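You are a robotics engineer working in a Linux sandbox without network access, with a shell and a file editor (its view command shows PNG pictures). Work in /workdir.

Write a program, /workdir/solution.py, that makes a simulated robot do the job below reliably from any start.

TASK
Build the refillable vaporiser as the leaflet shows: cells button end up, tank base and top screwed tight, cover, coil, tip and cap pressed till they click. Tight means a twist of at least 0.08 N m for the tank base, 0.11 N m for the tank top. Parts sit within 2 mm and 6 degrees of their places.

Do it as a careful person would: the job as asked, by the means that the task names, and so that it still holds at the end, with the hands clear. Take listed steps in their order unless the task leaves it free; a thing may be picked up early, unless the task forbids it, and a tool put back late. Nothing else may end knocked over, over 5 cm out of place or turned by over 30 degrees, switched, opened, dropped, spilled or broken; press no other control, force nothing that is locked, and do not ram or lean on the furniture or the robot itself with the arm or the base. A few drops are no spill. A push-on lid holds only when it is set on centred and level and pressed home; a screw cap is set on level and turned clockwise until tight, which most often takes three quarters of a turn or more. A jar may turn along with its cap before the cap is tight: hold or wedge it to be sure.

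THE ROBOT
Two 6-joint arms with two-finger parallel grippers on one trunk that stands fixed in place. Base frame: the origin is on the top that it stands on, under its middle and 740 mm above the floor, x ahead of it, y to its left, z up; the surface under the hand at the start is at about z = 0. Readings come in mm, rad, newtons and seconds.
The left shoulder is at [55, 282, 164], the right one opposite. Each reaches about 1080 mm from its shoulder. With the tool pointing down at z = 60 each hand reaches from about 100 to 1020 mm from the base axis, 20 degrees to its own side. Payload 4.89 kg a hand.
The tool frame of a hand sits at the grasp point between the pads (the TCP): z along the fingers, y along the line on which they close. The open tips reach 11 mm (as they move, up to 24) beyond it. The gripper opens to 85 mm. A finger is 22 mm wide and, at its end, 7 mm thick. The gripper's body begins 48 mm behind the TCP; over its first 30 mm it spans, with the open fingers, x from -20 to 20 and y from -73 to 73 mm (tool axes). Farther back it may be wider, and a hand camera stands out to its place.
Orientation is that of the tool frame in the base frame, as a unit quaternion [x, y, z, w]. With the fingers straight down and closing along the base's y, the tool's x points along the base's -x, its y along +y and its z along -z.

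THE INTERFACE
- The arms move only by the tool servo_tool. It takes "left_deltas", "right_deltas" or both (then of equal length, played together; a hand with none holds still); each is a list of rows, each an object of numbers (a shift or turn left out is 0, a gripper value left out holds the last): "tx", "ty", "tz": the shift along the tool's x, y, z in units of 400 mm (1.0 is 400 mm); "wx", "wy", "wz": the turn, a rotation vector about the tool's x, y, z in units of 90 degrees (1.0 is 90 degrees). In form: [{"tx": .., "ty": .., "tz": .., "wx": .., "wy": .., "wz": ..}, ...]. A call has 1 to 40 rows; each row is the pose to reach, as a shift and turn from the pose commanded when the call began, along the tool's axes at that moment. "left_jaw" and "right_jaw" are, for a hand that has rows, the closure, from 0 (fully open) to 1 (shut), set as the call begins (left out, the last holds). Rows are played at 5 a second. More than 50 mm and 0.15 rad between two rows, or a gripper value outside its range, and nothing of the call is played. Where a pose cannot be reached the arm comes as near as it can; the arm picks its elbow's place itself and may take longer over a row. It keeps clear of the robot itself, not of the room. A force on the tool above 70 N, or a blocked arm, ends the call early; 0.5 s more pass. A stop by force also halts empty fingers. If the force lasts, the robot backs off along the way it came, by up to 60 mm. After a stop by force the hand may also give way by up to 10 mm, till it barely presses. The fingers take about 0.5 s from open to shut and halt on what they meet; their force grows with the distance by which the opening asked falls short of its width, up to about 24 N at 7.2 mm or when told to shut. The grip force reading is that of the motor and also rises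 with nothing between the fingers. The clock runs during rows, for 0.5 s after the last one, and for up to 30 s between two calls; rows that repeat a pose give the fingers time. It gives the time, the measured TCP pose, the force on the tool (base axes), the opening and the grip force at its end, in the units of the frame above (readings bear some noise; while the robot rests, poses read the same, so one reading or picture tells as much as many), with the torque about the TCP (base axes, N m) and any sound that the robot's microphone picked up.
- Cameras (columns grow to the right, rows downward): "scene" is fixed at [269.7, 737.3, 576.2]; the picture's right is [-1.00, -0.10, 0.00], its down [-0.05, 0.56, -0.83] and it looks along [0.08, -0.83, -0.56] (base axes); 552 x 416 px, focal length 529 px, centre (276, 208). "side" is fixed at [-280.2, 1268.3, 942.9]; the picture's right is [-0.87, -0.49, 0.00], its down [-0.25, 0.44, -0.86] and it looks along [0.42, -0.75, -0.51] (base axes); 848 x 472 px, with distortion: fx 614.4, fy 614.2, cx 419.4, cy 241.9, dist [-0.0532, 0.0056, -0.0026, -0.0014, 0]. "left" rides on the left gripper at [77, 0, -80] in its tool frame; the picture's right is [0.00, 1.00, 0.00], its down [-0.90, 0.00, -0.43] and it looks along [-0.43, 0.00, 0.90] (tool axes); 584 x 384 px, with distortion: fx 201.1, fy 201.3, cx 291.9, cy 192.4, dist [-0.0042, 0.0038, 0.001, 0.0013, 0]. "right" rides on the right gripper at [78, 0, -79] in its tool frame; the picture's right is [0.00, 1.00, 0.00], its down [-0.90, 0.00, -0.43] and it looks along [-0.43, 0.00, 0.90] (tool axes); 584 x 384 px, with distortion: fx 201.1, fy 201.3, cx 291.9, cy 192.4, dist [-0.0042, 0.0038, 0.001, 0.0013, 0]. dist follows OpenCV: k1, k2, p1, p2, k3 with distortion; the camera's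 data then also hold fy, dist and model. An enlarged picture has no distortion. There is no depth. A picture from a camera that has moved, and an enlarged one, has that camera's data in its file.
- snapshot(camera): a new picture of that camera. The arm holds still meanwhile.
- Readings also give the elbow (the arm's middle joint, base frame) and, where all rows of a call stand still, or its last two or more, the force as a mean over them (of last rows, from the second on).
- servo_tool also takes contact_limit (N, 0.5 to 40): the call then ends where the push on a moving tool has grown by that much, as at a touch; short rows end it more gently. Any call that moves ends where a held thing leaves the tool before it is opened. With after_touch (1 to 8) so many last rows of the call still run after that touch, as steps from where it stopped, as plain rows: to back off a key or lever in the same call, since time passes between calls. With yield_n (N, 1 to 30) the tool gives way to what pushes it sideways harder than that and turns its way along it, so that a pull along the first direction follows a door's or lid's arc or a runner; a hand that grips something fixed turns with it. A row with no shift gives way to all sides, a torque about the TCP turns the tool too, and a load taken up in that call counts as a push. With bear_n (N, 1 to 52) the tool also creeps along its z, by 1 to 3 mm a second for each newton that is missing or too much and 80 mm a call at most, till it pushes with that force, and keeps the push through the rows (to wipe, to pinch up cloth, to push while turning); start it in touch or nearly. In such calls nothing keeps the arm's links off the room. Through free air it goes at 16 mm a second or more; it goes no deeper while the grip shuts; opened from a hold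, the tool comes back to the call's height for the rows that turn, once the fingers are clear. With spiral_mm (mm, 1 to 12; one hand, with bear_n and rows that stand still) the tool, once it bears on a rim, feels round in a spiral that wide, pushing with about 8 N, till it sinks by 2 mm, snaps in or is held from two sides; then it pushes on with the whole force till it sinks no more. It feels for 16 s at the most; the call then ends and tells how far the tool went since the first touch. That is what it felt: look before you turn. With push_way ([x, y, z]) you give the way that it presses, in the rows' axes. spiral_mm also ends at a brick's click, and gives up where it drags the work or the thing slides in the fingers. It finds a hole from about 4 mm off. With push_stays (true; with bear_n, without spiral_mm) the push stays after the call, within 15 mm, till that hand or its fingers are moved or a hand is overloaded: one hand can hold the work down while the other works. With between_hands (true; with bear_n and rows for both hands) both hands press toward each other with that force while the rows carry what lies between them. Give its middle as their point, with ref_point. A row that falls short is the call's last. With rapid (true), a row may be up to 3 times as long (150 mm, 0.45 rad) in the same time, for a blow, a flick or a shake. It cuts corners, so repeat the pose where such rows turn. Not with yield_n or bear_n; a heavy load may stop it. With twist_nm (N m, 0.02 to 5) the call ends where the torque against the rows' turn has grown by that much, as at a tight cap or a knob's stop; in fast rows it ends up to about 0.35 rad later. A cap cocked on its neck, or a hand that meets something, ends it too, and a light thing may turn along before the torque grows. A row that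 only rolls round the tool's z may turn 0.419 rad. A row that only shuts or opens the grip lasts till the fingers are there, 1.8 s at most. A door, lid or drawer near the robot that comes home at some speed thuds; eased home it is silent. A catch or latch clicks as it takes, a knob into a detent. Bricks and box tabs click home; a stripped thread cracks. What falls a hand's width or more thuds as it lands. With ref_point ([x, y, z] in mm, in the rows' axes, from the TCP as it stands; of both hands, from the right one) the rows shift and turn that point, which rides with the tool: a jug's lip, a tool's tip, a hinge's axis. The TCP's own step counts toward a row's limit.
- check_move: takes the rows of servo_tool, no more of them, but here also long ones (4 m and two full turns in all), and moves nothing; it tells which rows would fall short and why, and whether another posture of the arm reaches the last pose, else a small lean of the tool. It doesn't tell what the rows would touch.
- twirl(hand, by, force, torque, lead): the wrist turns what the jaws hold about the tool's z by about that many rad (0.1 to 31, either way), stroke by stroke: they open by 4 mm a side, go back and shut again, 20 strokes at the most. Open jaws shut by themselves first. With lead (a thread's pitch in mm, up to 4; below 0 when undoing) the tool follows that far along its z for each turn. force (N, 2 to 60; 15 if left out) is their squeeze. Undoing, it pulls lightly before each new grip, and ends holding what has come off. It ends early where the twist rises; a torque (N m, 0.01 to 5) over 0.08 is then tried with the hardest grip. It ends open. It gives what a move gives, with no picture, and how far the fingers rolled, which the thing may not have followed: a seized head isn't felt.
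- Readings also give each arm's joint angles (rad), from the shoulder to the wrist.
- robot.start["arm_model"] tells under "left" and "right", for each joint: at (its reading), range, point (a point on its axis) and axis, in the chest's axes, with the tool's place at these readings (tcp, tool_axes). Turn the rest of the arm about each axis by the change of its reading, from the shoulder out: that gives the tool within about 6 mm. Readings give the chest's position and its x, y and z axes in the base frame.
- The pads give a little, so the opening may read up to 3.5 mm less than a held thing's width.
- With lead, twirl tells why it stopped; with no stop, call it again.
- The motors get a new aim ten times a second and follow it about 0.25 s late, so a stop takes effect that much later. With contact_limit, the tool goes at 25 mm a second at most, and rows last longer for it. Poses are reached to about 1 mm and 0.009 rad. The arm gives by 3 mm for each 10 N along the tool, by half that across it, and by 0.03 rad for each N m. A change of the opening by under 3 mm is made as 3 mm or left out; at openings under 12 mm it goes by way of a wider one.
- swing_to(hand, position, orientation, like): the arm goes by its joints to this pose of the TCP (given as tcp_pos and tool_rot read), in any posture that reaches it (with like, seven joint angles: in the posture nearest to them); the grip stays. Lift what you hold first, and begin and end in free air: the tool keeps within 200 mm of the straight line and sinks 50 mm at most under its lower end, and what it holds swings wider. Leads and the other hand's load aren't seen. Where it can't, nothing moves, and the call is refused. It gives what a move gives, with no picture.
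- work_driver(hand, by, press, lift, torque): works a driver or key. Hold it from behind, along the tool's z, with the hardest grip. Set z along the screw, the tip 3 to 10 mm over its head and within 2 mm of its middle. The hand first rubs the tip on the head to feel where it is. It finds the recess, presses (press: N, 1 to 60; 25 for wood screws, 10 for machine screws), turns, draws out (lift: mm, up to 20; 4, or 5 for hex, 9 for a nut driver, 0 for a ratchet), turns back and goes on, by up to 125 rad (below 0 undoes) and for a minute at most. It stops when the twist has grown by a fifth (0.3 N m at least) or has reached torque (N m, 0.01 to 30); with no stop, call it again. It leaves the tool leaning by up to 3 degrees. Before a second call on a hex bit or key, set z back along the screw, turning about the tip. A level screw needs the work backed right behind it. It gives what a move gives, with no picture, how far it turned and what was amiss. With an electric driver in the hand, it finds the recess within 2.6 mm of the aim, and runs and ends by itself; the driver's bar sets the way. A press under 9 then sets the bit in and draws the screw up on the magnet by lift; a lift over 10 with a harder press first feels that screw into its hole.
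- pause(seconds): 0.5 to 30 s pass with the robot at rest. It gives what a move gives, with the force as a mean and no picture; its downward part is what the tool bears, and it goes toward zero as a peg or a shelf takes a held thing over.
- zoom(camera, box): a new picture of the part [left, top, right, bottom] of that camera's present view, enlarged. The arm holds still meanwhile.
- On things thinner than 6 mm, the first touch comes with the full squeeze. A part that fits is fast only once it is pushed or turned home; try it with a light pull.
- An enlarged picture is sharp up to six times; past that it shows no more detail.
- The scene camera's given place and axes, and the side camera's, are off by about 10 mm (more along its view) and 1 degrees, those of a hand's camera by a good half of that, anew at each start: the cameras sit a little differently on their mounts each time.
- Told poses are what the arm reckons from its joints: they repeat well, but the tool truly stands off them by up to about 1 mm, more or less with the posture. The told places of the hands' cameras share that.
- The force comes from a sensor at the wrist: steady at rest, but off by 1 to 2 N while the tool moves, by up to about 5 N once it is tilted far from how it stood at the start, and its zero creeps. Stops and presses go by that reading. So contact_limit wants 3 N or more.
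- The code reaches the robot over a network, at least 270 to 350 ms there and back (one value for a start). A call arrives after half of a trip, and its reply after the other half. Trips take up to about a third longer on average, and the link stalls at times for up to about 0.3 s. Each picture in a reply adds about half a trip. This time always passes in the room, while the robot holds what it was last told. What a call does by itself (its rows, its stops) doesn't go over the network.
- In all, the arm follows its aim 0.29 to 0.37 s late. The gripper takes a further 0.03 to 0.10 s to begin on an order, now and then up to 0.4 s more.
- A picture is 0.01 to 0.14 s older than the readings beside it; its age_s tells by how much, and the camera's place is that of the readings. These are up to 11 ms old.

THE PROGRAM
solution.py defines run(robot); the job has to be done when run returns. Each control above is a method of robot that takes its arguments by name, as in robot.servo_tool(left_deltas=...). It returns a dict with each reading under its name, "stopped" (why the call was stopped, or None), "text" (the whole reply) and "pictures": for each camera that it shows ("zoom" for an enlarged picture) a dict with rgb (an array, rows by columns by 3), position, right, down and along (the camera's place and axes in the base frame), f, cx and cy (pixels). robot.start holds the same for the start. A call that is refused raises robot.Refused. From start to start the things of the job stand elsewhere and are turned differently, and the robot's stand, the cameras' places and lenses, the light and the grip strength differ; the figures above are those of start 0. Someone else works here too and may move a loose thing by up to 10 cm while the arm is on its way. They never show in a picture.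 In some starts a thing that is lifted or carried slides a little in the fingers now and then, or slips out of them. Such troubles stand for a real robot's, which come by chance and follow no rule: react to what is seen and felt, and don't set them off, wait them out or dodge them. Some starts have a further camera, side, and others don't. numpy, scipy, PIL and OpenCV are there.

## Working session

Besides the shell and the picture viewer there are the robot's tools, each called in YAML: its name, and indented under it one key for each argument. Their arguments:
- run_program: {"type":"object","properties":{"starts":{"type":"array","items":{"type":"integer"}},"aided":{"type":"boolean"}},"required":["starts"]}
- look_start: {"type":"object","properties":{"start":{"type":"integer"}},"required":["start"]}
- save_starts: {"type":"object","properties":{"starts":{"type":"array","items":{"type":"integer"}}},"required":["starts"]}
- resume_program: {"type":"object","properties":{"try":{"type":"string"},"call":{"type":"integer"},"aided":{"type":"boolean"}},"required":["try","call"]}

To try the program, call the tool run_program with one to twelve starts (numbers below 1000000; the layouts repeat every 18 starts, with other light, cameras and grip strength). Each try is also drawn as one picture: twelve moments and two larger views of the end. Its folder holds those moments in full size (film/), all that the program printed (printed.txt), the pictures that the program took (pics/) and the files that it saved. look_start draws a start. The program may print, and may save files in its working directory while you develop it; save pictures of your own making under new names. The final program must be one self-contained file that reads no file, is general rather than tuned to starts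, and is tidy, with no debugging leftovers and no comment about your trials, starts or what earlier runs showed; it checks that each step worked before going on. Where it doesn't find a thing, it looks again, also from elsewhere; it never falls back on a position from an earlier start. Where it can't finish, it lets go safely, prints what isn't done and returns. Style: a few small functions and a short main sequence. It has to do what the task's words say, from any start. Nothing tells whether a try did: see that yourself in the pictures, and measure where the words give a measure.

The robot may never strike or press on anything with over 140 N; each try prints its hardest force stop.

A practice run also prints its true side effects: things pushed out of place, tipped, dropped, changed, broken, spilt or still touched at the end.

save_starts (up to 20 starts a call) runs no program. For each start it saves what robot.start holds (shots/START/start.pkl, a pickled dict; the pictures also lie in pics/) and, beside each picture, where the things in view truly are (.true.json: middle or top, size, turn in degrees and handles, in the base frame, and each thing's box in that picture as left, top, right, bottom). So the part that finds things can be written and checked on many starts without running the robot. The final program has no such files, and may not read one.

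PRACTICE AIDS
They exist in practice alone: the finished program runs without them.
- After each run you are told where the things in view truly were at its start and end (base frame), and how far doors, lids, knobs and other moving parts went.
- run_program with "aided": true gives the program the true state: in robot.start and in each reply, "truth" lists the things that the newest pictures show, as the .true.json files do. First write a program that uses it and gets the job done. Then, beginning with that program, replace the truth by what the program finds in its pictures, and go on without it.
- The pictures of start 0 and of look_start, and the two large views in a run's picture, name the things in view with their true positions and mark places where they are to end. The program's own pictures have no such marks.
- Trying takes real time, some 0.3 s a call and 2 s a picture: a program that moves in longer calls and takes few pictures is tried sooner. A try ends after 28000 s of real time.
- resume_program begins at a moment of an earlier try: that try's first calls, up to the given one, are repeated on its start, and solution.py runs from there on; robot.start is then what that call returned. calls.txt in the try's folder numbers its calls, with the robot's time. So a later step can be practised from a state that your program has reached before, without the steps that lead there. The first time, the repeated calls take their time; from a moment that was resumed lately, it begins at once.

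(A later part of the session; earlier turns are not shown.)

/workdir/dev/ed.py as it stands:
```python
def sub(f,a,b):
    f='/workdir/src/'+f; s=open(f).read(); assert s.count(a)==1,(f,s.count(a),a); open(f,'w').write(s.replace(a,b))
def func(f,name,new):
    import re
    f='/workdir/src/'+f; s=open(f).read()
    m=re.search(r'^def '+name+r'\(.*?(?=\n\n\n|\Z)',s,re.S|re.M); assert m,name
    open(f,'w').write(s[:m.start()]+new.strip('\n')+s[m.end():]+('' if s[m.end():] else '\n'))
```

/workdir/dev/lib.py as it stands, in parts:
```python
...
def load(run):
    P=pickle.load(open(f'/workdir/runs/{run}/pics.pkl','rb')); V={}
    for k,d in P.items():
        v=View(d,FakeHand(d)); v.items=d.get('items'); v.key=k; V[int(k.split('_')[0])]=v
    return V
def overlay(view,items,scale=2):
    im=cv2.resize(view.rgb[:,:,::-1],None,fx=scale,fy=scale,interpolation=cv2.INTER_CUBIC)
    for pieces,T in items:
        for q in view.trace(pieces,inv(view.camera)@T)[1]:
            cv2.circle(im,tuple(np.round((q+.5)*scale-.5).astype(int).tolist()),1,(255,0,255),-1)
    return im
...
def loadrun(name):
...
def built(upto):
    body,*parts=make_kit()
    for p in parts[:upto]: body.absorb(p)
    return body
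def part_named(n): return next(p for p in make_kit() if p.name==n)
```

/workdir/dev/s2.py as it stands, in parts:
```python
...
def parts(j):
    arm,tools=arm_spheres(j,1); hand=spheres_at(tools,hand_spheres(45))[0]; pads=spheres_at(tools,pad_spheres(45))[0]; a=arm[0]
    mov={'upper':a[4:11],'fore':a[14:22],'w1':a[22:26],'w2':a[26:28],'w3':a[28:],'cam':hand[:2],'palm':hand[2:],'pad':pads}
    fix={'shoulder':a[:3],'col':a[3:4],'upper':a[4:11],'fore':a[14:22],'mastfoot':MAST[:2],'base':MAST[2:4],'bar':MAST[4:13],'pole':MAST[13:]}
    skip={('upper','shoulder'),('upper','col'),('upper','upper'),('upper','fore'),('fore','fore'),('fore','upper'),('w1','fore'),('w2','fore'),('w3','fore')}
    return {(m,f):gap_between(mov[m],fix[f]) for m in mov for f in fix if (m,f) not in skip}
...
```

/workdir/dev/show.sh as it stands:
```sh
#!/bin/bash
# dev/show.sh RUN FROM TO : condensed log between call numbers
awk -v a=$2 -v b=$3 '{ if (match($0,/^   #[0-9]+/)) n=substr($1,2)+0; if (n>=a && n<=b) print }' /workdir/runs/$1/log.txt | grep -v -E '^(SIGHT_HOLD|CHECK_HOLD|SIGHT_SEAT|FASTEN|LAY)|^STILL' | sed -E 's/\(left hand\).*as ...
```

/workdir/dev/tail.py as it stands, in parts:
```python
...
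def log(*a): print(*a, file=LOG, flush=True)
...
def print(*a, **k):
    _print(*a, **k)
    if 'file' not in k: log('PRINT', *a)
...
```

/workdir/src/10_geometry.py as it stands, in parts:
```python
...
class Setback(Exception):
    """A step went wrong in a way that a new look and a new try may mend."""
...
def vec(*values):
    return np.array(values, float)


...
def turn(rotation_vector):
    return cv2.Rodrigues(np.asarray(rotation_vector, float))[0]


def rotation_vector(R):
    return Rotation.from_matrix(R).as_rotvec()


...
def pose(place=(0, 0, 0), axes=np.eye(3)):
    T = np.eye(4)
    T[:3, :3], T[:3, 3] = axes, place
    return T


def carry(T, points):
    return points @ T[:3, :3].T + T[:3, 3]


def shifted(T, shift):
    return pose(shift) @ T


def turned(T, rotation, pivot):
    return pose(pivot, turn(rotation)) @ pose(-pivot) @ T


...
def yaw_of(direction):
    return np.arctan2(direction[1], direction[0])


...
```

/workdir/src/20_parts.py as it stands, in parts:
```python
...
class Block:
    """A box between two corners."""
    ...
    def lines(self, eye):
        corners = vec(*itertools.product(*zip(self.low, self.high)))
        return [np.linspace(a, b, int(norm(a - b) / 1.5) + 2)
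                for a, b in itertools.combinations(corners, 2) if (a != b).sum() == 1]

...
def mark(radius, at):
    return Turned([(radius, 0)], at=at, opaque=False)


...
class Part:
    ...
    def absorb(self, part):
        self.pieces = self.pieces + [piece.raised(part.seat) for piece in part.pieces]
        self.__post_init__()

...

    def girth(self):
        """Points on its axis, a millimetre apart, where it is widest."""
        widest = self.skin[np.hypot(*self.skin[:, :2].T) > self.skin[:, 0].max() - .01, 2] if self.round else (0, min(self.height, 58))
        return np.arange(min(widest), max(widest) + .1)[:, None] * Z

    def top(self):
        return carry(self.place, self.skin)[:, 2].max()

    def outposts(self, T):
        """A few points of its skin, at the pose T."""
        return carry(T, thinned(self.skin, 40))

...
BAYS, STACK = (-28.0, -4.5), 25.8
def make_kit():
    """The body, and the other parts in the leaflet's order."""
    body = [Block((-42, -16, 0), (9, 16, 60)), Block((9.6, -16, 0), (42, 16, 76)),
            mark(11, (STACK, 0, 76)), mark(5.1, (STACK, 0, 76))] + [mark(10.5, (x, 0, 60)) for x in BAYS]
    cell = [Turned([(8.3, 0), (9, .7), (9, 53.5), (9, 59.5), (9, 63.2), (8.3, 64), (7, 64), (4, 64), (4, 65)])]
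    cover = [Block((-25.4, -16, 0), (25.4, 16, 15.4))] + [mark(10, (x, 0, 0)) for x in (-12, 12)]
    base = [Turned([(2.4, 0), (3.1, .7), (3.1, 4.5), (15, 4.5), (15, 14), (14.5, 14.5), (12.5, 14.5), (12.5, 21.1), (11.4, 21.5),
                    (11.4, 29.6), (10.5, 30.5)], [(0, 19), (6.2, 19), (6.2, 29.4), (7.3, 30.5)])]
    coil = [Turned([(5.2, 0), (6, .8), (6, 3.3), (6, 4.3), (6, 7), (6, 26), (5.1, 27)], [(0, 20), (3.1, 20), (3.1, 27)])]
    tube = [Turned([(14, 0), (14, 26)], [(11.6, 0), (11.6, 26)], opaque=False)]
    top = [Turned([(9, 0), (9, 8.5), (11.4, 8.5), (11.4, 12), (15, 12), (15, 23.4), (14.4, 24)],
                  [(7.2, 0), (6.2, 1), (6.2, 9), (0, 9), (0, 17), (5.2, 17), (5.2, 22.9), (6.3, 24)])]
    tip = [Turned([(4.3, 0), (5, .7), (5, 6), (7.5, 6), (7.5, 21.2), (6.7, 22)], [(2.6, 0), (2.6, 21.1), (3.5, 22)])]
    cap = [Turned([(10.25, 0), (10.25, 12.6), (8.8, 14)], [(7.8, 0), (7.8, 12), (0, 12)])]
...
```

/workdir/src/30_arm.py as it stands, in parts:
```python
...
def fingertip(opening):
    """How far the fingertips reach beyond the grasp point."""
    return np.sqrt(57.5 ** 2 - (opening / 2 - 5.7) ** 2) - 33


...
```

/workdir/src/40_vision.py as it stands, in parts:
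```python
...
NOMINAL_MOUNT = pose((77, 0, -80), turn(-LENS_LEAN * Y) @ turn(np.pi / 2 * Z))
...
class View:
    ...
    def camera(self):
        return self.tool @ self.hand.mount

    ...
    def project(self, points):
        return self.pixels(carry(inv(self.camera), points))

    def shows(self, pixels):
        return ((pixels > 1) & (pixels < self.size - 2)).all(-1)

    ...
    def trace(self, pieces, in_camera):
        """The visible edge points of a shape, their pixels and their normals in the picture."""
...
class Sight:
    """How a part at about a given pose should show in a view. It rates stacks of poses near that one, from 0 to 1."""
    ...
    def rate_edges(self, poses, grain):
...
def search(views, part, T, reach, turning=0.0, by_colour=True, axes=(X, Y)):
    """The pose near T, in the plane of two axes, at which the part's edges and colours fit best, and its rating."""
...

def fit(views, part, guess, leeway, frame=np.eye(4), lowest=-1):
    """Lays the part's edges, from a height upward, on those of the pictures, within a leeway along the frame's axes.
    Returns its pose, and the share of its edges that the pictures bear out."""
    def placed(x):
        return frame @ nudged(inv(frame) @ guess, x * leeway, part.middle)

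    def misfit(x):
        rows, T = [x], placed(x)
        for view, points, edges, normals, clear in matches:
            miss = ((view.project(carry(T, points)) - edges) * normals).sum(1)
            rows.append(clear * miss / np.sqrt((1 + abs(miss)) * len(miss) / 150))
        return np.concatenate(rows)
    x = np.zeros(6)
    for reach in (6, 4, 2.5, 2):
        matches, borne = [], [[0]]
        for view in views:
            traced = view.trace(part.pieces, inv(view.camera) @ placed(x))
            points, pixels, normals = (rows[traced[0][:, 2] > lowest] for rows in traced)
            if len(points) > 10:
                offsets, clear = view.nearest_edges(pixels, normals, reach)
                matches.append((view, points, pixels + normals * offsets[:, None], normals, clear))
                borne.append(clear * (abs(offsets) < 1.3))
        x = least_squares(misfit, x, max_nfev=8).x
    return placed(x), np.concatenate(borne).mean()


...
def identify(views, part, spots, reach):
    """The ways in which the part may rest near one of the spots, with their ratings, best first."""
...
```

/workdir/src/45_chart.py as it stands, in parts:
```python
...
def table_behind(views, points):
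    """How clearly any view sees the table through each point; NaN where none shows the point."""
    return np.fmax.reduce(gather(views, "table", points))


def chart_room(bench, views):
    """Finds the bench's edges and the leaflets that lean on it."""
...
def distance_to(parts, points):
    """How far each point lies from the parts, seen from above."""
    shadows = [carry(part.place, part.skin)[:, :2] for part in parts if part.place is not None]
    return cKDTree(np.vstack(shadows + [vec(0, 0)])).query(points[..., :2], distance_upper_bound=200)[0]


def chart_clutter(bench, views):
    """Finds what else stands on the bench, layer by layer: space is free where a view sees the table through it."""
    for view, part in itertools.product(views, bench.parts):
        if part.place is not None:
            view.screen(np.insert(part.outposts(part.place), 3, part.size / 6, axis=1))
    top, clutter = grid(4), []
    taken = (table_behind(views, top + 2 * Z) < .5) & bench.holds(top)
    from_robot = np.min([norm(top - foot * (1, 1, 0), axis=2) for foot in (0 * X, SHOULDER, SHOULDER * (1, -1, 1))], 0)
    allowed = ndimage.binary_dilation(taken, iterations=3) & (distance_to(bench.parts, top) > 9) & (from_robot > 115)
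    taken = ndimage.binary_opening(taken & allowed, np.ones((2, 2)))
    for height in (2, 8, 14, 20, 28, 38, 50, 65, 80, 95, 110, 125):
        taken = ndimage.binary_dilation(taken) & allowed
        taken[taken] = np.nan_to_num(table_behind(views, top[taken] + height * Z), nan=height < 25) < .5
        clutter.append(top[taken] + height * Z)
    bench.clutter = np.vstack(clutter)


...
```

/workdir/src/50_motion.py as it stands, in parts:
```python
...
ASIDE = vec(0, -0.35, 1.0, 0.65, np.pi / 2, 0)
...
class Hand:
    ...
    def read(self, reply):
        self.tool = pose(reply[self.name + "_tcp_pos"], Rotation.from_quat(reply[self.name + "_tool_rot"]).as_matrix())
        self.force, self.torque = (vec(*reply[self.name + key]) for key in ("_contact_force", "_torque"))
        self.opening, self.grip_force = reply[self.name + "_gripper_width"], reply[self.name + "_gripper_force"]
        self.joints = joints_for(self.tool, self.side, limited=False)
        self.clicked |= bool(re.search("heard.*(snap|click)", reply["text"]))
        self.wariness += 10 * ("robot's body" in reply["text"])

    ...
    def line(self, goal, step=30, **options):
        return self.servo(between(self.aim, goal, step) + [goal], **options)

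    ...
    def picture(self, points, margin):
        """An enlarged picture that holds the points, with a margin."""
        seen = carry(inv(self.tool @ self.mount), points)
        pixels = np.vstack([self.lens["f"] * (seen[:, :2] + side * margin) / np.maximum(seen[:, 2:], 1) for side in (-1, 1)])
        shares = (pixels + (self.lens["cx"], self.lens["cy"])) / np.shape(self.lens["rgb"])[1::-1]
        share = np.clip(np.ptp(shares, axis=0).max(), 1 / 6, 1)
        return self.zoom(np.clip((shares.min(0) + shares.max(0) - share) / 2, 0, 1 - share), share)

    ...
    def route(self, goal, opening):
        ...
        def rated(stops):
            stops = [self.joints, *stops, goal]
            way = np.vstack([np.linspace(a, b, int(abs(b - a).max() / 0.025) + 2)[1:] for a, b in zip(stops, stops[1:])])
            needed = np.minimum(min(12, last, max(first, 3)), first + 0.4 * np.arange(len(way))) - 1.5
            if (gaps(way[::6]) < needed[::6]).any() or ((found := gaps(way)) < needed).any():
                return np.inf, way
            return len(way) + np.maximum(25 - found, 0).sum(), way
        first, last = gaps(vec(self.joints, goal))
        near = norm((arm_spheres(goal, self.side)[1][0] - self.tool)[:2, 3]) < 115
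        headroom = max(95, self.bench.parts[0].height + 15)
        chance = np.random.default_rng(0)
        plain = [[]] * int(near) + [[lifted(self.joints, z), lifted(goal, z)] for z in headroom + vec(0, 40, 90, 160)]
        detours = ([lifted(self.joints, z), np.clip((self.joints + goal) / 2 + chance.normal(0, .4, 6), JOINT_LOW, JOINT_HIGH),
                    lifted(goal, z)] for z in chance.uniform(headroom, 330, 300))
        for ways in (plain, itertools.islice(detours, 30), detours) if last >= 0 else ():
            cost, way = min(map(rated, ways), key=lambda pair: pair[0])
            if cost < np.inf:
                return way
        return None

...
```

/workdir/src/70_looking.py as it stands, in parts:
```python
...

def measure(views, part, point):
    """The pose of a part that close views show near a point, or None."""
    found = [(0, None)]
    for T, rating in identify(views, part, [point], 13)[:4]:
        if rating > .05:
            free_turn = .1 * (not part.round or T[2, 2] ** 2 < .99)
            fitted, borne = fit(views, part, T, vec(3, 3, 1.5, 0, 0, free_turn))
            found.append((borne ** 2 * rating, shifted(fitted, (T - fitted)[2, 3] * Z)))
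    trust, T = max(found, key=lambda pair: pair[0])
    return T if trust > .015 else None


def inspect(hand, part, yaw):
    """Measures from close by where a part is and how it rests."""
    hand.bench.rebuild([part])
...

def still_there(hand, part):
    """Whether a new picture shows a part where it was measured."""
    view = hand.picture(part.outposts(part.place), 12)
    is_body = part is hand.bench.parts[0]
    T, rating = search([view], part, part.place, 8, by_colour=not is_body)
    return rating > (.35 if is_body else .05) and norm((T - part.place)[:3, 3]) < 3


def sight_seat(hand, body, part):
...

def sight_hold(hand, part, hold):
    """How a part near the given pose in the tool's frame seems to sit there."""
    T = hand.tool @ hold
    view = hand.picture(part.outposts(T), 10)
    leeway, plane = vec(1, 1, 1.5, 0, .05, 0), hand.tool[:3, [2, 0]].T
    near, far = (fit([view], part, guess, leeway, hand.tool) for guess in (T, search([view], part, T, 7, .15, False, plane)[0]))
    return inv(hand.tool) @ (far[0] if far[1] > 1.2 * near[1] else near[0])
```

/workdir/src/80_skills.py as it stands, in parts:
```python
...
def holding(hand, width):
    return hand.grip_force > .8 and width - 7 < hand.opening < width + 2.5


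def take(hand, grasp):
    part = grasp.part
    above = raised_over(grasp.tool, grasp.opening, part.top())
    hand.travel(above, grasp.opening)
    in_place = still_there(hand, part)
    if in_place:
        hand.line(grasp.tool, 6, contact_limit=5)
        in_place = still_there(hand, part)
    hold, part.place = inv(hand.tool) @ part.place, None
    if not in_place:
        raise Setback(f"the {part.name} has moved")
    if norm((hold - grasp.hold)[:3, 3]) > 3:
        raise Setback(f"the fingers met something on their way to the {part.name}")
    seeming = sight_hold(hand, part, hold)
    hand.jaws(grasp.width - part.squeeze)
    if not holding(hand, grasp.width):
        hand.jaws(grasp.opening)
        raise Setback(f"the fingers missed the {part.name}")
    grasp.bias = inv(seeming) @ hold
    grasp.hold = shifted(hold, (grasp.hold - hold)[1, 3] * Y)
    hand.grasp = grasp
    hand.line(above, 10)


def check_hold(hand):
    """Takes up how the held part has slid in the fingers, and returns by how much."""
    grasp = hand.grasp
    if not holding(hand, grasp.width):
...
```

```bash
cd /workdir; python - <<'E'
exec(open('/workdir/dev/lib.py').read())
ims=[]
for run,n,name in (('025_start6',77,'body'),('025_start9',168,'cover'),('025_start11',393,'tank base')):
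    b,L,V,F=loadrun(run); f=[m for m in F if m['views']==[n]]; p=part_named(name); print(V[n].focal,V[n].centre,L.mount[:3,3],np.degrees(rotation_vector(L.mount[:3,:3]@NOMINAL_MOUNT[:3,:3].T)))
    ims.append(np.hstack([overlay(V[n],[(p.pieces,f[0]['guess'])],1),overlay(V[n],[(p.pieces,f[1]['result'])],1)]))
cv2.imwrite('/tmp/a.png',np.vstack(ims))
E
```

```text
440.2 [270.4 117.2] [ 75.52  -2.36 -88.75] [-0.21 -0.32  0.01]
839.7 [287.2 -61. ] [ 80.43  -1.14 -82.54] [-0.41 -0.1  -0.4 ]
842.6 [275.    2.4] [ 77.11  -1.39 -79.6 ] [ 0.1  -0.37 -0.29]
```

View /tmp/a.png

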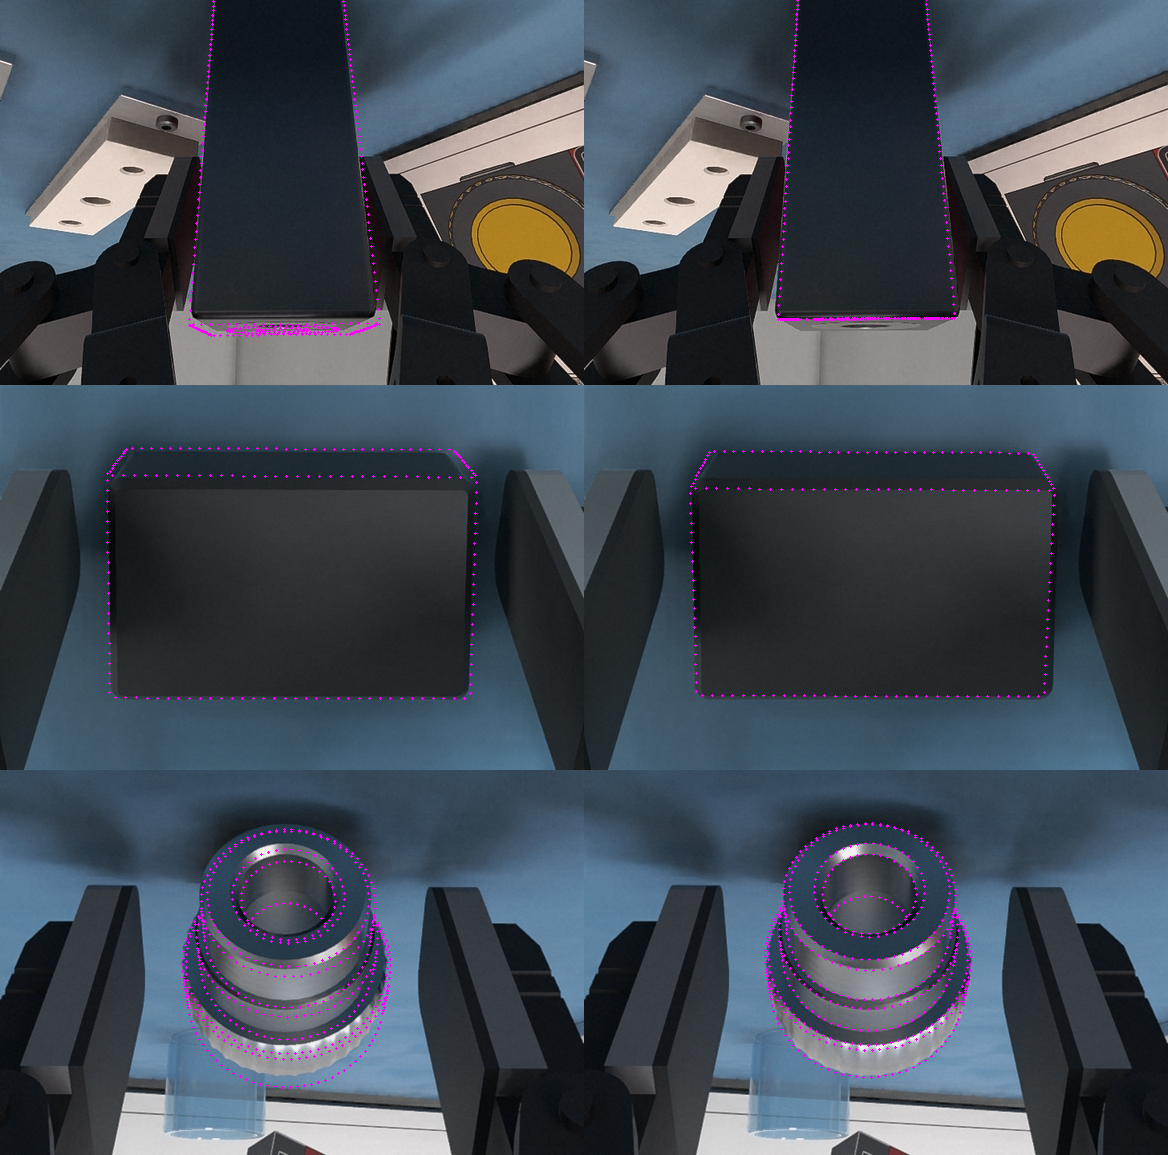

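```bash
cd /workdir; cat > dev/h1.py <<'E'
exec(open('/workdir/dev/lib.py').read())
for run in sys.argv[1:]:
    M=pickle.load(open(f'/workdir/runs/{run}/meta.pkl','rb')); tools={m['n']:m['tool'] for m in M if 'n' in m}
    F=[m for m in M if m.get('fit')=='sight_hold']; lines=open(f'/workdir/runs/{run}/log.txt').read().split('\n')
    k=0; ref=None; out=[]
    for i,l in enumerate(lines):
        if l.startswith('TAKE'): ref=None
        if 'fit k' in l and 'sight_hold' in l:
            f=F[k]; k+=1; m=re.search(r'truth@(\d+) \[(.*?)\] tilt (\S+)',l); p=part_named(f['part'])
            if not m or int(m.group(1))!=f['views'][0]: cur=None; continue
            c=carry(f['result'],p.middle if p.name!='body' else 38*Z)-vec(*map(float,m.group(2).split()))
            cur=carry(inv(tools[f['views'][0]]),c); tilt=m.group(3)
            if ref is None: ref=cur
        if l.startswith('  slide') and cur is not None and ref is not None:
            d=cur-ref; s=float(l.split()[1])
            if s>1.5 or norm(d[[0,2]])>1.5: out.append(f'{p.name}@{f["views"][0]} said {s} true {d.round(1)} tilt {tilt}')
    print(run,'\n   '.join(['']+out))
E
python dev/h1.py 025_start0 025_start1 025_start9 025_start11 025_start6 023_start1 023_start0 023_start9 023_start11; dev/show.sh 025_start9 524 532
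```

```text
025_start0 
   dust cap@496 said 2.0 true [-0.   0.1  0.1] tilt 0
025_start1 
   air ring@240 said 0.3 true [ 1.6  0.2 -0.7] tilt 0
   coil@352 said 2.9 true [-0.1  0.4  0.3] tilt 0
   seal ring@381 said 1.6 true [ 1.   0.5 -0.1] tilt 1
   drip tip@491 said 3.8 true [ 0.1  1.7 -0.1] tilt 0
025_start9 
   second cell@108 said 3.1 true [0.4 1.3 2.1] tilt 90
   cover@228 said 2.5 true [ 0.8  0.9 -0.1] tilt 180
   cover@330 said 2.2 true [-0.1 -0.1  0.2] tilt 180
   cover@432 said 2.8 true [ 0.3 -0.8 -0.3] tilt 180
   cover@514 said 1.9 true [-0.5 -0.9  2.1] tilt 179
   cover@590 said 2.3 true [ 0.4 -0.6 -0.3] tilt 180
   cover@692 said 5.3 true [-0.3 -0.4  4.1] tilt 179
   cover@695 said 0.7 true [-0.2 -0.1  5. ] tilt 179
   cover@919 said 1.6 true [ 0.7  0.6 -0.3] tilt 180
   cover@1021 said 7.2 true [0.2 0.9 6.2] tilt 180
   cover@1024 said 0.1 true [0.3 0.7 6.5] tilt 180
   cover@1044 said 1.8 true [ 0.4  0.7 -0.3] tilt 180
   cover@1126 said 2.4 true [ 0.3 -0.1  2.4] tilt 180
025_start11 
   cover@203 said 2.4 true [ 0.5 -0.2  0.1] tilt 0
   coil@518 said 2.2 true [ 0.3  0.7 -0.5] tilt 0
025_start6 
   cover@255 said 1.6 true [-0.6 -0.1  0.4] tilt 0
023_start1 
023_start0 
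   cover@136 said 1.8 true [ 0.3 -0.1  0.3] tilt 0
023_start9 
   second cell@128 said 4.0 true [ 1.9 -1.2  2. ] tilt 1
023_start11 
   cover@163 said 3.0 true [-0.7 -0.3  0.5] tilt 0
   cover@215 said 2.2 true [0.5 0.2 0.6] tilt 1
   cover@241 said 2.9 true [ 0.  -0.1  0.2] tilt 0
 #525 t1008 l4 jaw=44 p 200 38.7 52.8 F 0.3 -0.4 0.7 w 44.0 0.0 
 search still_there cover 0.60 off [-0.2 0.3 0. ] n 526
 #527 t1011 l6 contact=5 p 199.9 38.7 27.6 F 0.6 -0.1 0.7 w 44.0 0.2 
 search still_there cover 0.42 off [-0.2 0.3 0. ] n 528
 search sight_hold cover 0.63 off [-0.3 0.6 -0.3] n 529
 fit k[94] sight_hold cover borne 0.76 moved [-0.22 0.15 -0.14] 0.0deg -> [199.9 38.5 0.1] yaw 112.5 z[0.0, -0.001, 1.0] (vs truth@529 [-0.1 0.5 -0.2] tilt 180 yaw 113.0)
 fit k[95] sight_hold cover borne 0.76 moved [ 0.35 0.16 -0.33] 0.2deg -> [199.9 38.6 0. ] yaw 112.5 z[0.001, -0.002, 1.0] (vs truth@529 [-0.1 0.5 -0.3] tilt 180 yaw 113.
 #530 t1014 l2 jaw=23 p 199.9 38.7 27.7 F 0.1 0.1 1.4 w 32.0 31.7 
 #531 t1016 l4 p 200.4 38.4 51.9 F 0.4 -0.1 0.1 w 22.8 0.1 stopped in row 4 the held thing left the tool
 #532 t1020 l15 p 20.6 -219.5 118 F -0.1 -0.2 0.8 w 22.8 0.0 
 search still_there body 0.68 off [-0.2 0. 0. ] n 533
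PRINT Setback: the cover has slipped out
RECOVER
```

```bash
cd /workdir; dev/show.sh 025_start6 118 140 | grep -E 'grasp|jaw=23|jaw=44|measure'; python - <<'E'
exec(open('/workdir/dev/lib.py').read())
b,L,V,F=loadrun('025_start6')
ns=[66,68,70,72]
ims=[V[n].rgb[:,:,::-1] for n in ns]
ims=[np.clip(255*(i/255.)**.6,0,255).astype(np.uint8) for i in ims]
b,L,V,F=loadrun('025_start0')
ns=[n for n in V.ns if n<60]
body=built(0); T=F[0]['result']; vs=sorted([V[n] for n in ns if V[n].shows(V[n].project(T[:3,3][None])).all()],key=lambda v:v.camera[2,3]/norm(v.camera[:3,3]-T[:3,3]))[:6]
row=[]
for v in vs:
    c=v.project(T[:3,3][None]+40*Z)[0]; row.append(cv2.resize(cv2.getRectSubPix(np.clip(255*(v.rgb[:,:,::-1]/255.)**.6,0,255).astype(np.uint8),(97,97),tuple(map(float,c))),(194,194),interpolation=cv2.INTER_CUBIC))
row=np.hstack(row); row=np.pad(row,((0,0),(0,1168-row.shape[1]),(0,0)))
cv2.imwrite('/tmp/a.png',np.vstack([np.hstack(ims[:2]),np.hstack(ims[2:4]),row]))
E
```

```text
 measure k[6, 7] body 0:0.80 0:0.41 0:0.29 0:0.23 [ 375. -108.3 0. ] yaw 126.0 (vs truth@119 [0. 0.7 0. ] tilt 0 yaw 126.0)
 grasp building=False pitch 20>20 w 32.0 at [ 371.5 -103.5 54.5] yaw -54
 measure k[8, 9] body 0:0.68 0:0.42 0:0.35 [ 375.2 -108.2 0. ] yaw 126.1 (vs truth@123 [0.2 0.8 0. ] tilt 0 yaw 126.0)
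 grasp building=False pitch 20>20 w 32.0 at [ 371.6 -103.4 54.5] yaw -54
 #124 t255 l5 jaw=44 p 371.6 -103.2 114.1 F -0.5 0.2 0.4 w 45.3 0.0 
 #129 t261 l2 jaw=23 p 371.8 -103.4 54.5 F -1.3 1.2 0.4 w 31.9 33.6 
 #135 t278 l2 jaw=44 p 498 -265 55 F 0 0.2 0.5 w 45.0 0.0 
 measure k[14, 15] body 0:0.86 0:0.41 0:0.34 0:0.29 [ 499.9 -259.7 0. ] yaw -112.1 (vs truth@140 [-0.1 0.3 0. ] tilt 0 yaw -112.0)
```

View /tmp/a.png

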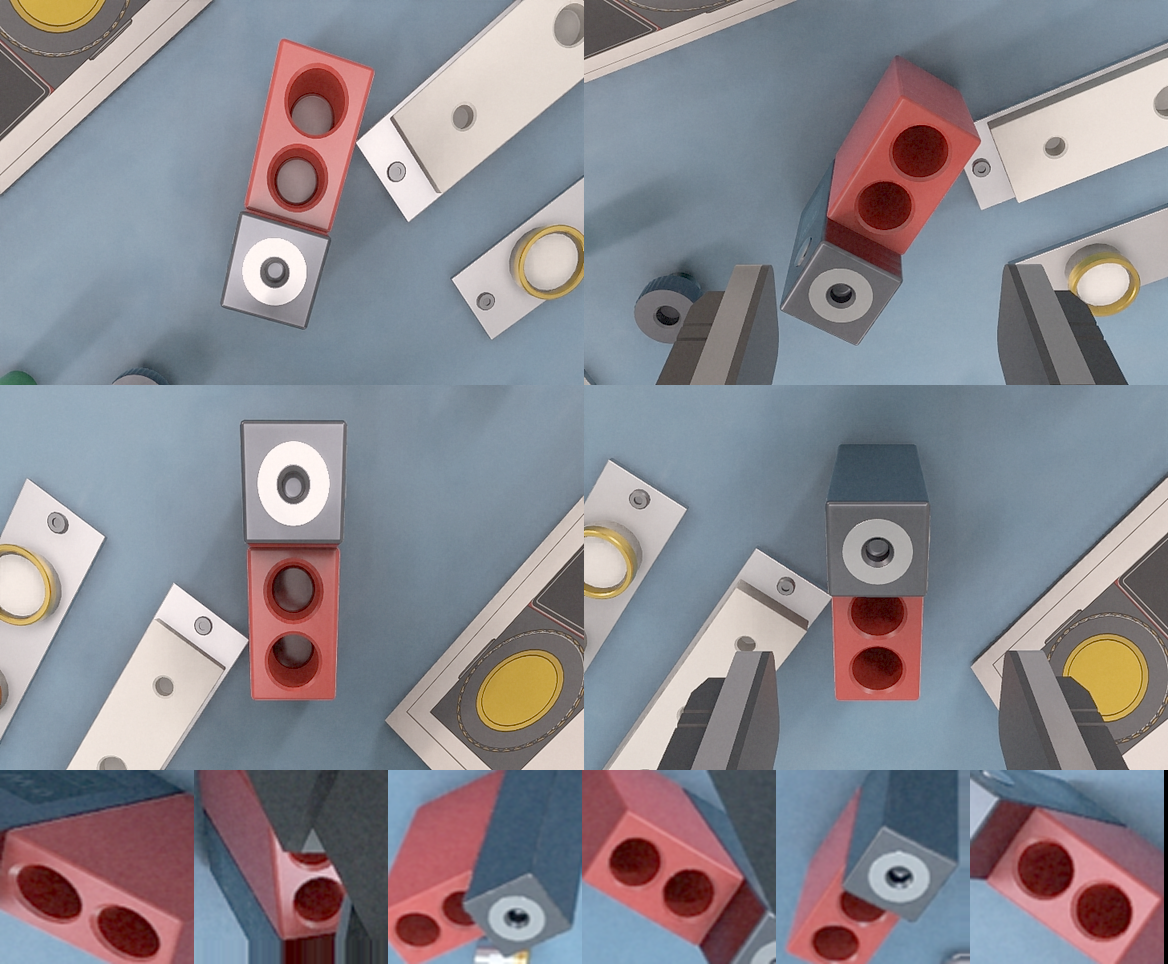

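```bash
cd /workdir; cat > dev/c7.py <<'E'
exec(open('/workdir/dev/lib.py').read())
def resurvey(run,which,nbuilt):
    b,L,V,F=loadrun(run); M=pickle.load(open(f'/workdir/runs/{run}/meta.pkl','rb'))
    ids=[m for m in M if m.get('identify')=='find_parts']; groups={}
    for m in ids: groups.setdefault(tuple(m['views']),[]).append(m)
    ns,ms=list(groups.items())[which]; views=[V[n] for n in ns]
    body,*parts=make_kit()
    for p in parts[:nbuilt]: body.absorb(p)
    b.parts=[body]+parts[nbuilt:]
    for p in b.parts:
        m=[m for m in ms if m['part']==p.name]; p.place=m[0]['result'][0] if m and m[0]['result'][1]>.06 else None
    chart_room(b,views); chart_clutter(b,views); b.level=0; L.joints=ASIDE
    return b,L,V,views
def heightmap(b):
    H=np.zeros((200,330))
    for x,y,z in b.clutter:
        i,j=int((x+120)/4),int((y+700)/4)
        if 0<=i<200 and 0<=j<330: H[i,j]=max(H[i,j],z+15)
    im=cv2.applyColorMap(np.uint8(np.clip(H*1.8,0,255)),cv2.COLORMAP_TURBO); im[H==0]=255
    for p in b.parts:
        if p.place is not None:
            for x,y,z in p.outposts(p.place): im[int((x+120)/4),int((y+700)/4)]=0
    return cv2.resize(im[::-1,::-1],None,fx=3,fy=3,interpolation=0)
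if __name__=='__main__':
    b,L,V,views=resurvey('025_start6',2,2); a=heightmap(b)
    n0=len(b.clutter); b.clutter=b.clutter[~(table_behind([V[344],V[346]],b.clutter)>.5)]; print(n0,len(b.clutter))
    cv2.imwrite('/tmp/a.png',np.vstack([a[100:520],heightmap(b)[100:520]]))
E
python dev/c7.py
```

```text
22569 22449
```

View /tmp/a.png

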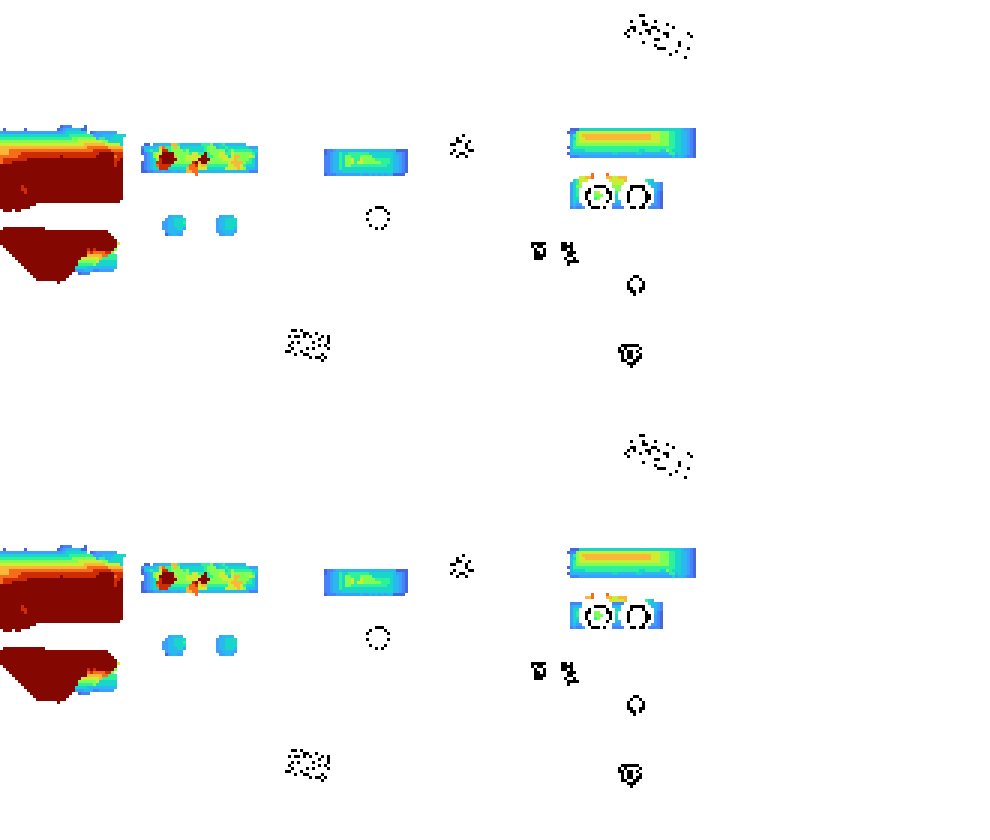

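```bash
cd /workdir; python - <<'E'
exec(open('/workdir/dev/ed.py').read())
# A: marks
func('20_parts.py','mark','''
class Mark:
    """The rim of a hole in a block: a circle, or a slot where it is stretched along x."""
    opaque = False

    def __init__(self, radius, at, stretch=0.0):
        self.radius, self.at, self.stretch = radius, vec(*at), stretch

    def raised(self, shift):
        return Mark(self.radius, self.at + shift, self.stretch)

    def contains(self, points):
        return np.zeros(points.shape[:-1], bool)

    def lines(self, eye):
        a = np.linspace(-np.pi / 2, np.pi / 2, int(3 * self.radius) + 1)
        half = np.c_[self.stretch + self.radius * np.cos(a), self.radius * np.sin(a), 0 * a]
        half = np.vstack([half, np.linspace(half[-1], -half[0], int(2 * self.stretch) + 1)[1:]])
        return [self.at + half, self.at - half]

    def skin(self):
        return np.zeros((0, 3))
''')
sub('20_parts.py','''            mark(11, (STACK, 0, 76)), mark(5.1, (STACK, 0, 76))] + [mark(10.5, (x, 0, 60)) for x in BAYS]''',
 '''            Mark(11, (STACK, 0, 76)), Mark(5.1, (STACK, 0, 76))] + [Mark(10.5, (x, 0, 60)) for x in BAYS]''')
sub('20_parts.py','''[Block((-25.4, -16, 0), (25.4, 16, 15.4))] + [mark(10, (x, 0, 0)) for x in (-12, 12)]''','''[Block((-25.4, -16, 0), (25.4, 16, 15.4)), Mark(11, (0, 0, 0), stretch=11.8)]''')
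# D: girth
s=open('src/20_parts.py').read()
a=s.index('    def girth(self):'); b=s.index('    def top(self):')
s=s[:a]+'''    def girth(self):
        """Points a millimetre apart on its axis, or on that of its first block, where it is widest."""
        first = self.pieces[0]
        if not self.round:
            return (first.low + first.high) * (.5, .5, 0) + np.arange(first.high[2])[:, None] * Z
        widest = first.outside[first.outside[:, 0] == first.outside[:, 0].max(), 1]
        return np.arange(widest.min(), widest.max() + .1)[:, None] * Z

'''+s[b:]
open('src/20_parts.py','w').write(s)
func('70_looking.py','measure','''
def measure(views, part, point):
    """The pose of a part that close views show near a point, or None.
    Of the ways in which it may rest, that one wins whose edges are best borne out and account for most."""
    found = [(0, None)]
    for T, rating in identify(views, part, [point], 13)[:5]:
        if rating > .05:
            free_turn = .1 * (not part.round or T[2, 2] ** 2 < .99)
            fitted, borne = fit(views, part, T, vec(3, 3, 1.5, 0, 0, free_turn))
            extent = sum(len(view.trace(part.pieces, inv(view.camera) @ fitted)[0]) for view in views)
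            if borne ** 2 * rating > .015:
                found.append((borne ** 2 * rating * extent, shifted(fitted, (T - fitted)[2, 3] * Z)))
    return max(found, key=lambda pair: pair[0])[1]
''')
func('70_looking.py','still_there','''
def still_there(hand, part):
    """Whether a new picture shows a part where it was measured."""
    view = hand.picture(part.outposts(part.place), 12)
    is_body = part is hand.bench.parts[0]
    T, rating = search([view], part, part.place, 8, by_colour=not is_body, axes=view.camera[:3, :2].T)
    return rating > (.35 if is_body else .05) and norm((T - part.place)[:3, 3]) < 3
''')
func('70_looking.py','sight_hold','''
def sight_hold(hand, part, hold):
    """How a part near the given pose in the tool's frame seems to sit there. It can only have sunk and swung."""
    T, hinge = hand.tool @ hold, hand.tool[:3, 1]
    view = hand.picture(part.outposts(T), 10)
    poses = np.array([shifted(turned(T, swing * hinge, hand.tool[:3, 3]), -drop * Z)
                      for drop in np.arange(-2, 10, .5) for swing in np.linspace(-.15, .15, 9)])
    sunk = poses[Sight(view, part, T).rate_edges(poses, 1).argmax()]
    frame = pose(axes=turn((yaw_of(hinge) - np.pi / 2) * Z))
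    near, far = (fit([view], part, guess, vec(.1, 1, 1.5, 0, .02, 0), frame) for guess in (T, sunk))
    return inv(hand.tool) @ (far[0] if far[1] > 1.25 * near[1] else near[0])
''')
# E
sub('50_motion.py','''            needed = np.minimum(min(12, last, max(first, 3)), first + 0.4 * np.arange(len(way))) - 1.5
''','''            gain = 0.4 * np.arange(len(way))
            needed = np.minimum(np.clip(min(first, last), 3, 12), np.minimum(first + gain, last + gain[::-1])) - 1.5
''')
sub('50_motion.py','if last >= 0 else ()','if last >= -4 else ()')
sub('45_chart.py','''    allowed = ndimage.binary_dilation(taken, iterations=3) & (distance_to(bench.parts, top) > 9) & (from_robot > 115)
''','''    posted = [part for part in bench.parts if part.post and part.place is not None and part.place[2, 3] > 5]
    allowed = (ndimage.binary_dilation(taken, iterations=3) & (from_robot > 115)
               & (distance_to(bench.parts, top) > 9) & (distance_to(posted, top) > 17))
''')
sub('80_skills.py','''    hand.line(above, 10)


def check_hold''','''    hand.line(above, 10)
    if not holding(hand, grasp.width):
        raise Setback(f"the {part.name} has slipped out")


def check_hold''')
E
cat dev/t3.py | head -40
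```

```text
exec(open('/workdir/dev/lib.py').read())
for run in sys.argv[1:]:
    b,L,V,F=loadrun(run)
    for f in F:
        if f['fit']=='inspect' and f['part']!='body':
            p=part_named(f['part']); views=[V[n] for n in f['views']]; c=carry(f['guess'],p.middle); out=[]
            for T,r in identify(views,p,[c],13)[:4]:
                S,bo=fit(views,p,T,vec(3,3,1.5,0,0,.1*(not p.round or T[2,2]**2<.99)))
                out.append('%3.0f/%4.0f r%.2f b%.2f t%.3f'%(np.degrees(np.arccos(np.clip(T[2,2],-1,1))),np.degrees(yaw_of(S[:3,2 if p.round else 0])),r,bo,bo*bo*r))
            print(run[-3:],f['views'][0],p.name.split()[-1].ljust(5),' | '.join(out),flush=True)
```

```bash
cd /workdir; python - <<'E'
exec(open('/workdir/dev/ed.py').read())
sub('40_vision.py','''def fit(views, part, guess, leeway, frame=np.eye(4), lowest=-1):''','''def fit(views, part, guess, leeway, frame=np.eye(4), lowest=-1, pivot=None):''')
sub('40_vision.py','''x * leeway, part.middle)''','''x * leeway, part.middle if pivot is None else pivot)''')
func('70_looking.py','sight_hold','''
def sight_hold(hand, part, hold):
    """How a part near the given pose in the tool's frame seems to sit there. It can only have sunk and swung."""
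    T, hinge, pivot = hand.tool @ hold, hand.tool[:3, 1], carry(inv(hold), (fingertip(hand.opening) - 6) * Z)
    view = hand.picture(part.outposts(T), 10)
    poses = np.array([shifted(turned(T, swing * hinge, carry(T, pivot)), -drop * Z)
                      for drop in np.arange(-2, 10, .5) for swing in np.linspace(-.15, .15, 9)])
    sunk = poses[Sight(view, part, T).rate_edges(poses, 1).argmax()]
    frame = pose(axes=turn((yaw_of(hinge) - np.pi / 2) * Z))
    near, far = (fit([view], part, guess, vec(.1, 1, 1.5, 0, .02, 0), frame, pivot=pivot) for guess in (T, sunk))
    return inv(hand.tool) @ (far[0] if far[1] > 1.25 * near[1] else near[0])
''')
E
cat > dev/h2.py <<'E'
exec(open('/workdir/dev/lib.py').read())
for run in sys.argv[1:]:
    b,L,V,F=loadrun(run); F=[m for m in F if m['fit']=='sight_hold']; lines=open(f'/workdir/runs/{run}/log.txt').read().split('\n')
    k=0; fresh=True; out=[]; alls=[]
    for l in lines:
        if l.startswith('TAKE'): fresh=True
        if 'fit k' in l and 'sight_hold' in l:
            f=F[k]; k+=1
            if k%2==0: continue
            m=re.search(r'truth@(\d+) \[(.*?)\] tilt (\S+)',l); p=part_named(f['part']); v=V[f['views'][0]]
            L.tool,L.opening=v.tool,v.opening; L.picture=lambda *a:v
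            c=carry(f['result'],p.middle if p.name!='body' else 38*Z)-vec(*map(float,m.group(2).split())); cur=carry(inv(v.tool),c)
            if fresh:
                hold=inv(v.tool)@f['guess']; se=sight_hold(L,p,hold); bias=inv(se)@hold; ref=cur; fresh=False
            else:
                h=sight_hold(L,p,hold@inv(bias))@bias; h=shifted(h,(hold-h)[1,3]*Y)
                s=norm(p.outposts(h)-p.outposts(hold),axis=1).max(); d=cur-ref; alls.append(s)
                foot=(h-hold)[:3,3]
                if s>1.3 or norm(d[[0,2]])>1.8: out.append(f'{p.name}@{v.n} said {s:.1f} foot {foot.round(1)} true {d.round(1)} tilt {m.group(3)}')
    print(run,np.round(np.percentile(alls,[50,80]),1),'\n   '.join(['']+out),flush=True)
E
python dev/h2.py 025_start0 025_start1 025_start9 025_start11 025_start6 023_start1 023_start0 023_start9 023_start11
```

```text
025_start0 [0.3 0.4] 
025_start1 [0.2 0.4] 
   cover@139 said 1.3 foot [-0.3  0.   0.7] true [-0.7 -0.8 -0.5] tilt 0
025_start9 [0.5 1.7] 
   second cell@108 said 3.1 foot [1.  0.  2.3] true [0.4 1.3 2.1] tilt 90
   cover@514 said 1.9 foot [-0.   0.   1.5] true [-0.4 -0.9  2.1] tilt 179
   cover@692 said 4.9 foot [0.4 0.  3.8] true [-0.3 -0.4  4.1] tilt 179
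   cover@695 said 4.9 foot [-0.2  0.   4.8] true [-0.2 -0.1  4.9] tilt 179
   cover@1021 said 6.4 foot [0.3 0.  5.5] true [0.2 0.9 6.3] tilt 180
   cover@1024 said 6.4 foot [-0.3  0.   6.4] true [0.3 0.6 6.5] tilt 180
   cover@1126 said 2.6 foot [0.  0.  2.1] true [ 0.3 -0.1  2.4] tilt 180
025_start11 [0.3 0.5] 
   coil@518 said 1.8 foot [1.  0.  1.4] true [ 0.4  0.7 -0.4] tilt 0
025_start6 [0.2 0.5] 
   cover@275 said 1.8 foot [-0.4  0.   0.8] true [-0.3  0.2 -0.6] tilt 0
023_start1 [0.2 0.5] 
023_start0 [0.5 1. ] 
   cover@240 said 2.9 foot [-1.   0.   0.6] true [ 0.2 -0.5  0.3] tilt 0
023_start9 [0.2 2. ] 
   second cell@128 said 3.2 foot [2.3 0.  1.8] true [ 2.  -1.2  2.1] tilt 1
023_start11 [0.6 1.4] 
   cover@163 said 3.1 foot [-1.  0.  1.] true [-0.7 -0.4  0.5] tilt 0
   cover@189 said 1.7 foot [-0.6  0.   0.9] true [-0.5 -0.4  0.2] tilt 0
```

```bash
cd /workdir; python - <<'E'
exec(open('/workdir/dev/ed.py').read())
sub('20_parts.py','''[Block((-25.4, -16, 0), (25.4, 16, 15.4)), Mark''','''[Block((-25.4, -16, 0), (25.4, 16, 14.5)), Block((-24.5, -15.1, 15.4), (24.5, 15.1, 15.4)), Mark''')
sub('20_parts.py','''        corners = vec(*itertools.product(*zip(self.low, self.high)))
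''','''        corners = np.unique(vec(*itertools.product(*zip(self.low, self.high))), axis=0)
''')
E
cat > dev/t3.py <<'E'
exec(open('/workdir/dev/lib.py').read())
import collections
res=collections.defaultdict(list)
for run in sys.argv[1:]:
    b,L,V,F=loadrun(run); M=pickle.load(open(f'/workdir/runs/{run}/meta.pkl','rb')); seen=collections.Counter()
    for f in M:
        if f.get('identify')=='measure' and f['part']!='body' and f['truth']:
            p=part_named(f['part']); views=[V[n] for n in f['views']]; c=f['spots'][0]
            t=min((t for n,t in f['truth']),key=lambda t:norm(vec(*t['centre'])-c))
            if norm(vec(*t['centre'])-c)>20: continue
            seen[p.name,t['tilt']]+=1
            if seen[p.name,t['tilt']]>2: continue
            good,bad,gi=[0],[0],9
            for i,(T,r) in enumerate(identify(views,p,[c],13)[:5]):
                if r<=.05: continue
                S,bo=fit(views,p,T,vec(3,3,1.5,0,0,.1*(not p.round or T[2,2]**2<.99)))
                ext=sum(len(v.trace(p.pieces,inv(v.camera)@S)[0]) for v in views)
                tilt=np.degrees(np.arccos(np.clip(T[2,2],-1,1))); ok=abs(tilt-t['tilt'])<6 and norm(carry(S,p.middle)[:2]-t['centre'][:2])<4
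                (good if ok else bad).append((bo*bo*r*ext,bo*bo*r,S) )
            g=max(good[1:],key=lambda x:x[0],default=(0,0,None)); 
            others=bad[1:]+[x for x in good[1:] if p.round and x[2][:3,2]@g[2][:3,2]<.5]
            w=max(others,key=lambda x:x[0],default=(1e-3,1e-5))
            res[p.name.split()[-1],round(t['tilt']/10)*10].append((g[0]/w[0],g[1]/max([x[1] for x in others],default=1e-5),g[1]))
for k,v in sorted(res.items()): v=vec(*v); print(k,len(v),'min ratio new %.2f old %.2f  min trust %.3f'%tuple(v.min(0)))
E
python dev/h2.py 025_start0 025_start1  025_start6 023_start0 023_start11 & python dev/t3.py 025_start0 025_start1 025_start9 025_start11 025_start6 023_start1 023_start9 > /tmp/t3.txt; wait; cat /tmp/t3.txt
```

```text
025_start0 [0.3 0.4] 
025_start1 [0.2 0.3] 
025_start6 [0.2 0.3] 
023_start0 [0.2 0.4] 
023_start11 [0.2 0.2] 
('base', 0) 5 min ratio new 6.62 old 7.11  min trust 0.198
('base', 100) 2 min ratio new 5.93 old 7.50  min trust 0.060
('base', 180) 1 min ratio new 3.85 old 11.37  min trust 0.030
('cap', 0) 3 min ratio new 5.09 old 6.06  min trust 0.253
('cell', 0) 15 min ratio new 2.38 old 1.75  min trust 0.124
('cell', 90) 4 min ratio new 5.16 old 5.65  min trust 0.201
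('coil', 0) 4 min ratio new 32744.13 old 10878.45  min trust 0.109
('coil', 90) 6 min ratio new 8.80 old 7.81  min trust 0.068
('cover', 0) 10 min ratio new 3.48 old 3.54  min trust 0.142
('cover', 180) 2 min ratio new 2.05 old 2.02  min trust 0.136
('ring', 0) 10 min ratio new 6.19 old 6.19  min trust 0.079
('tip', 0) 3 min ratio new 7.68 old 7.70  min trust 0.151
('tip', 90) 3 min ratio new 10.02 old 10.12  min trust 0.229
('top', 0) 4 min ratio new 10.07 old 12.58  min trust 0.146
('top', 60) 2 min ratio new 3.00 old 3.06  min trust 0.036
('tube', 0) 4 min ratio new 9.97 old 10.75  min trust 0.073
```

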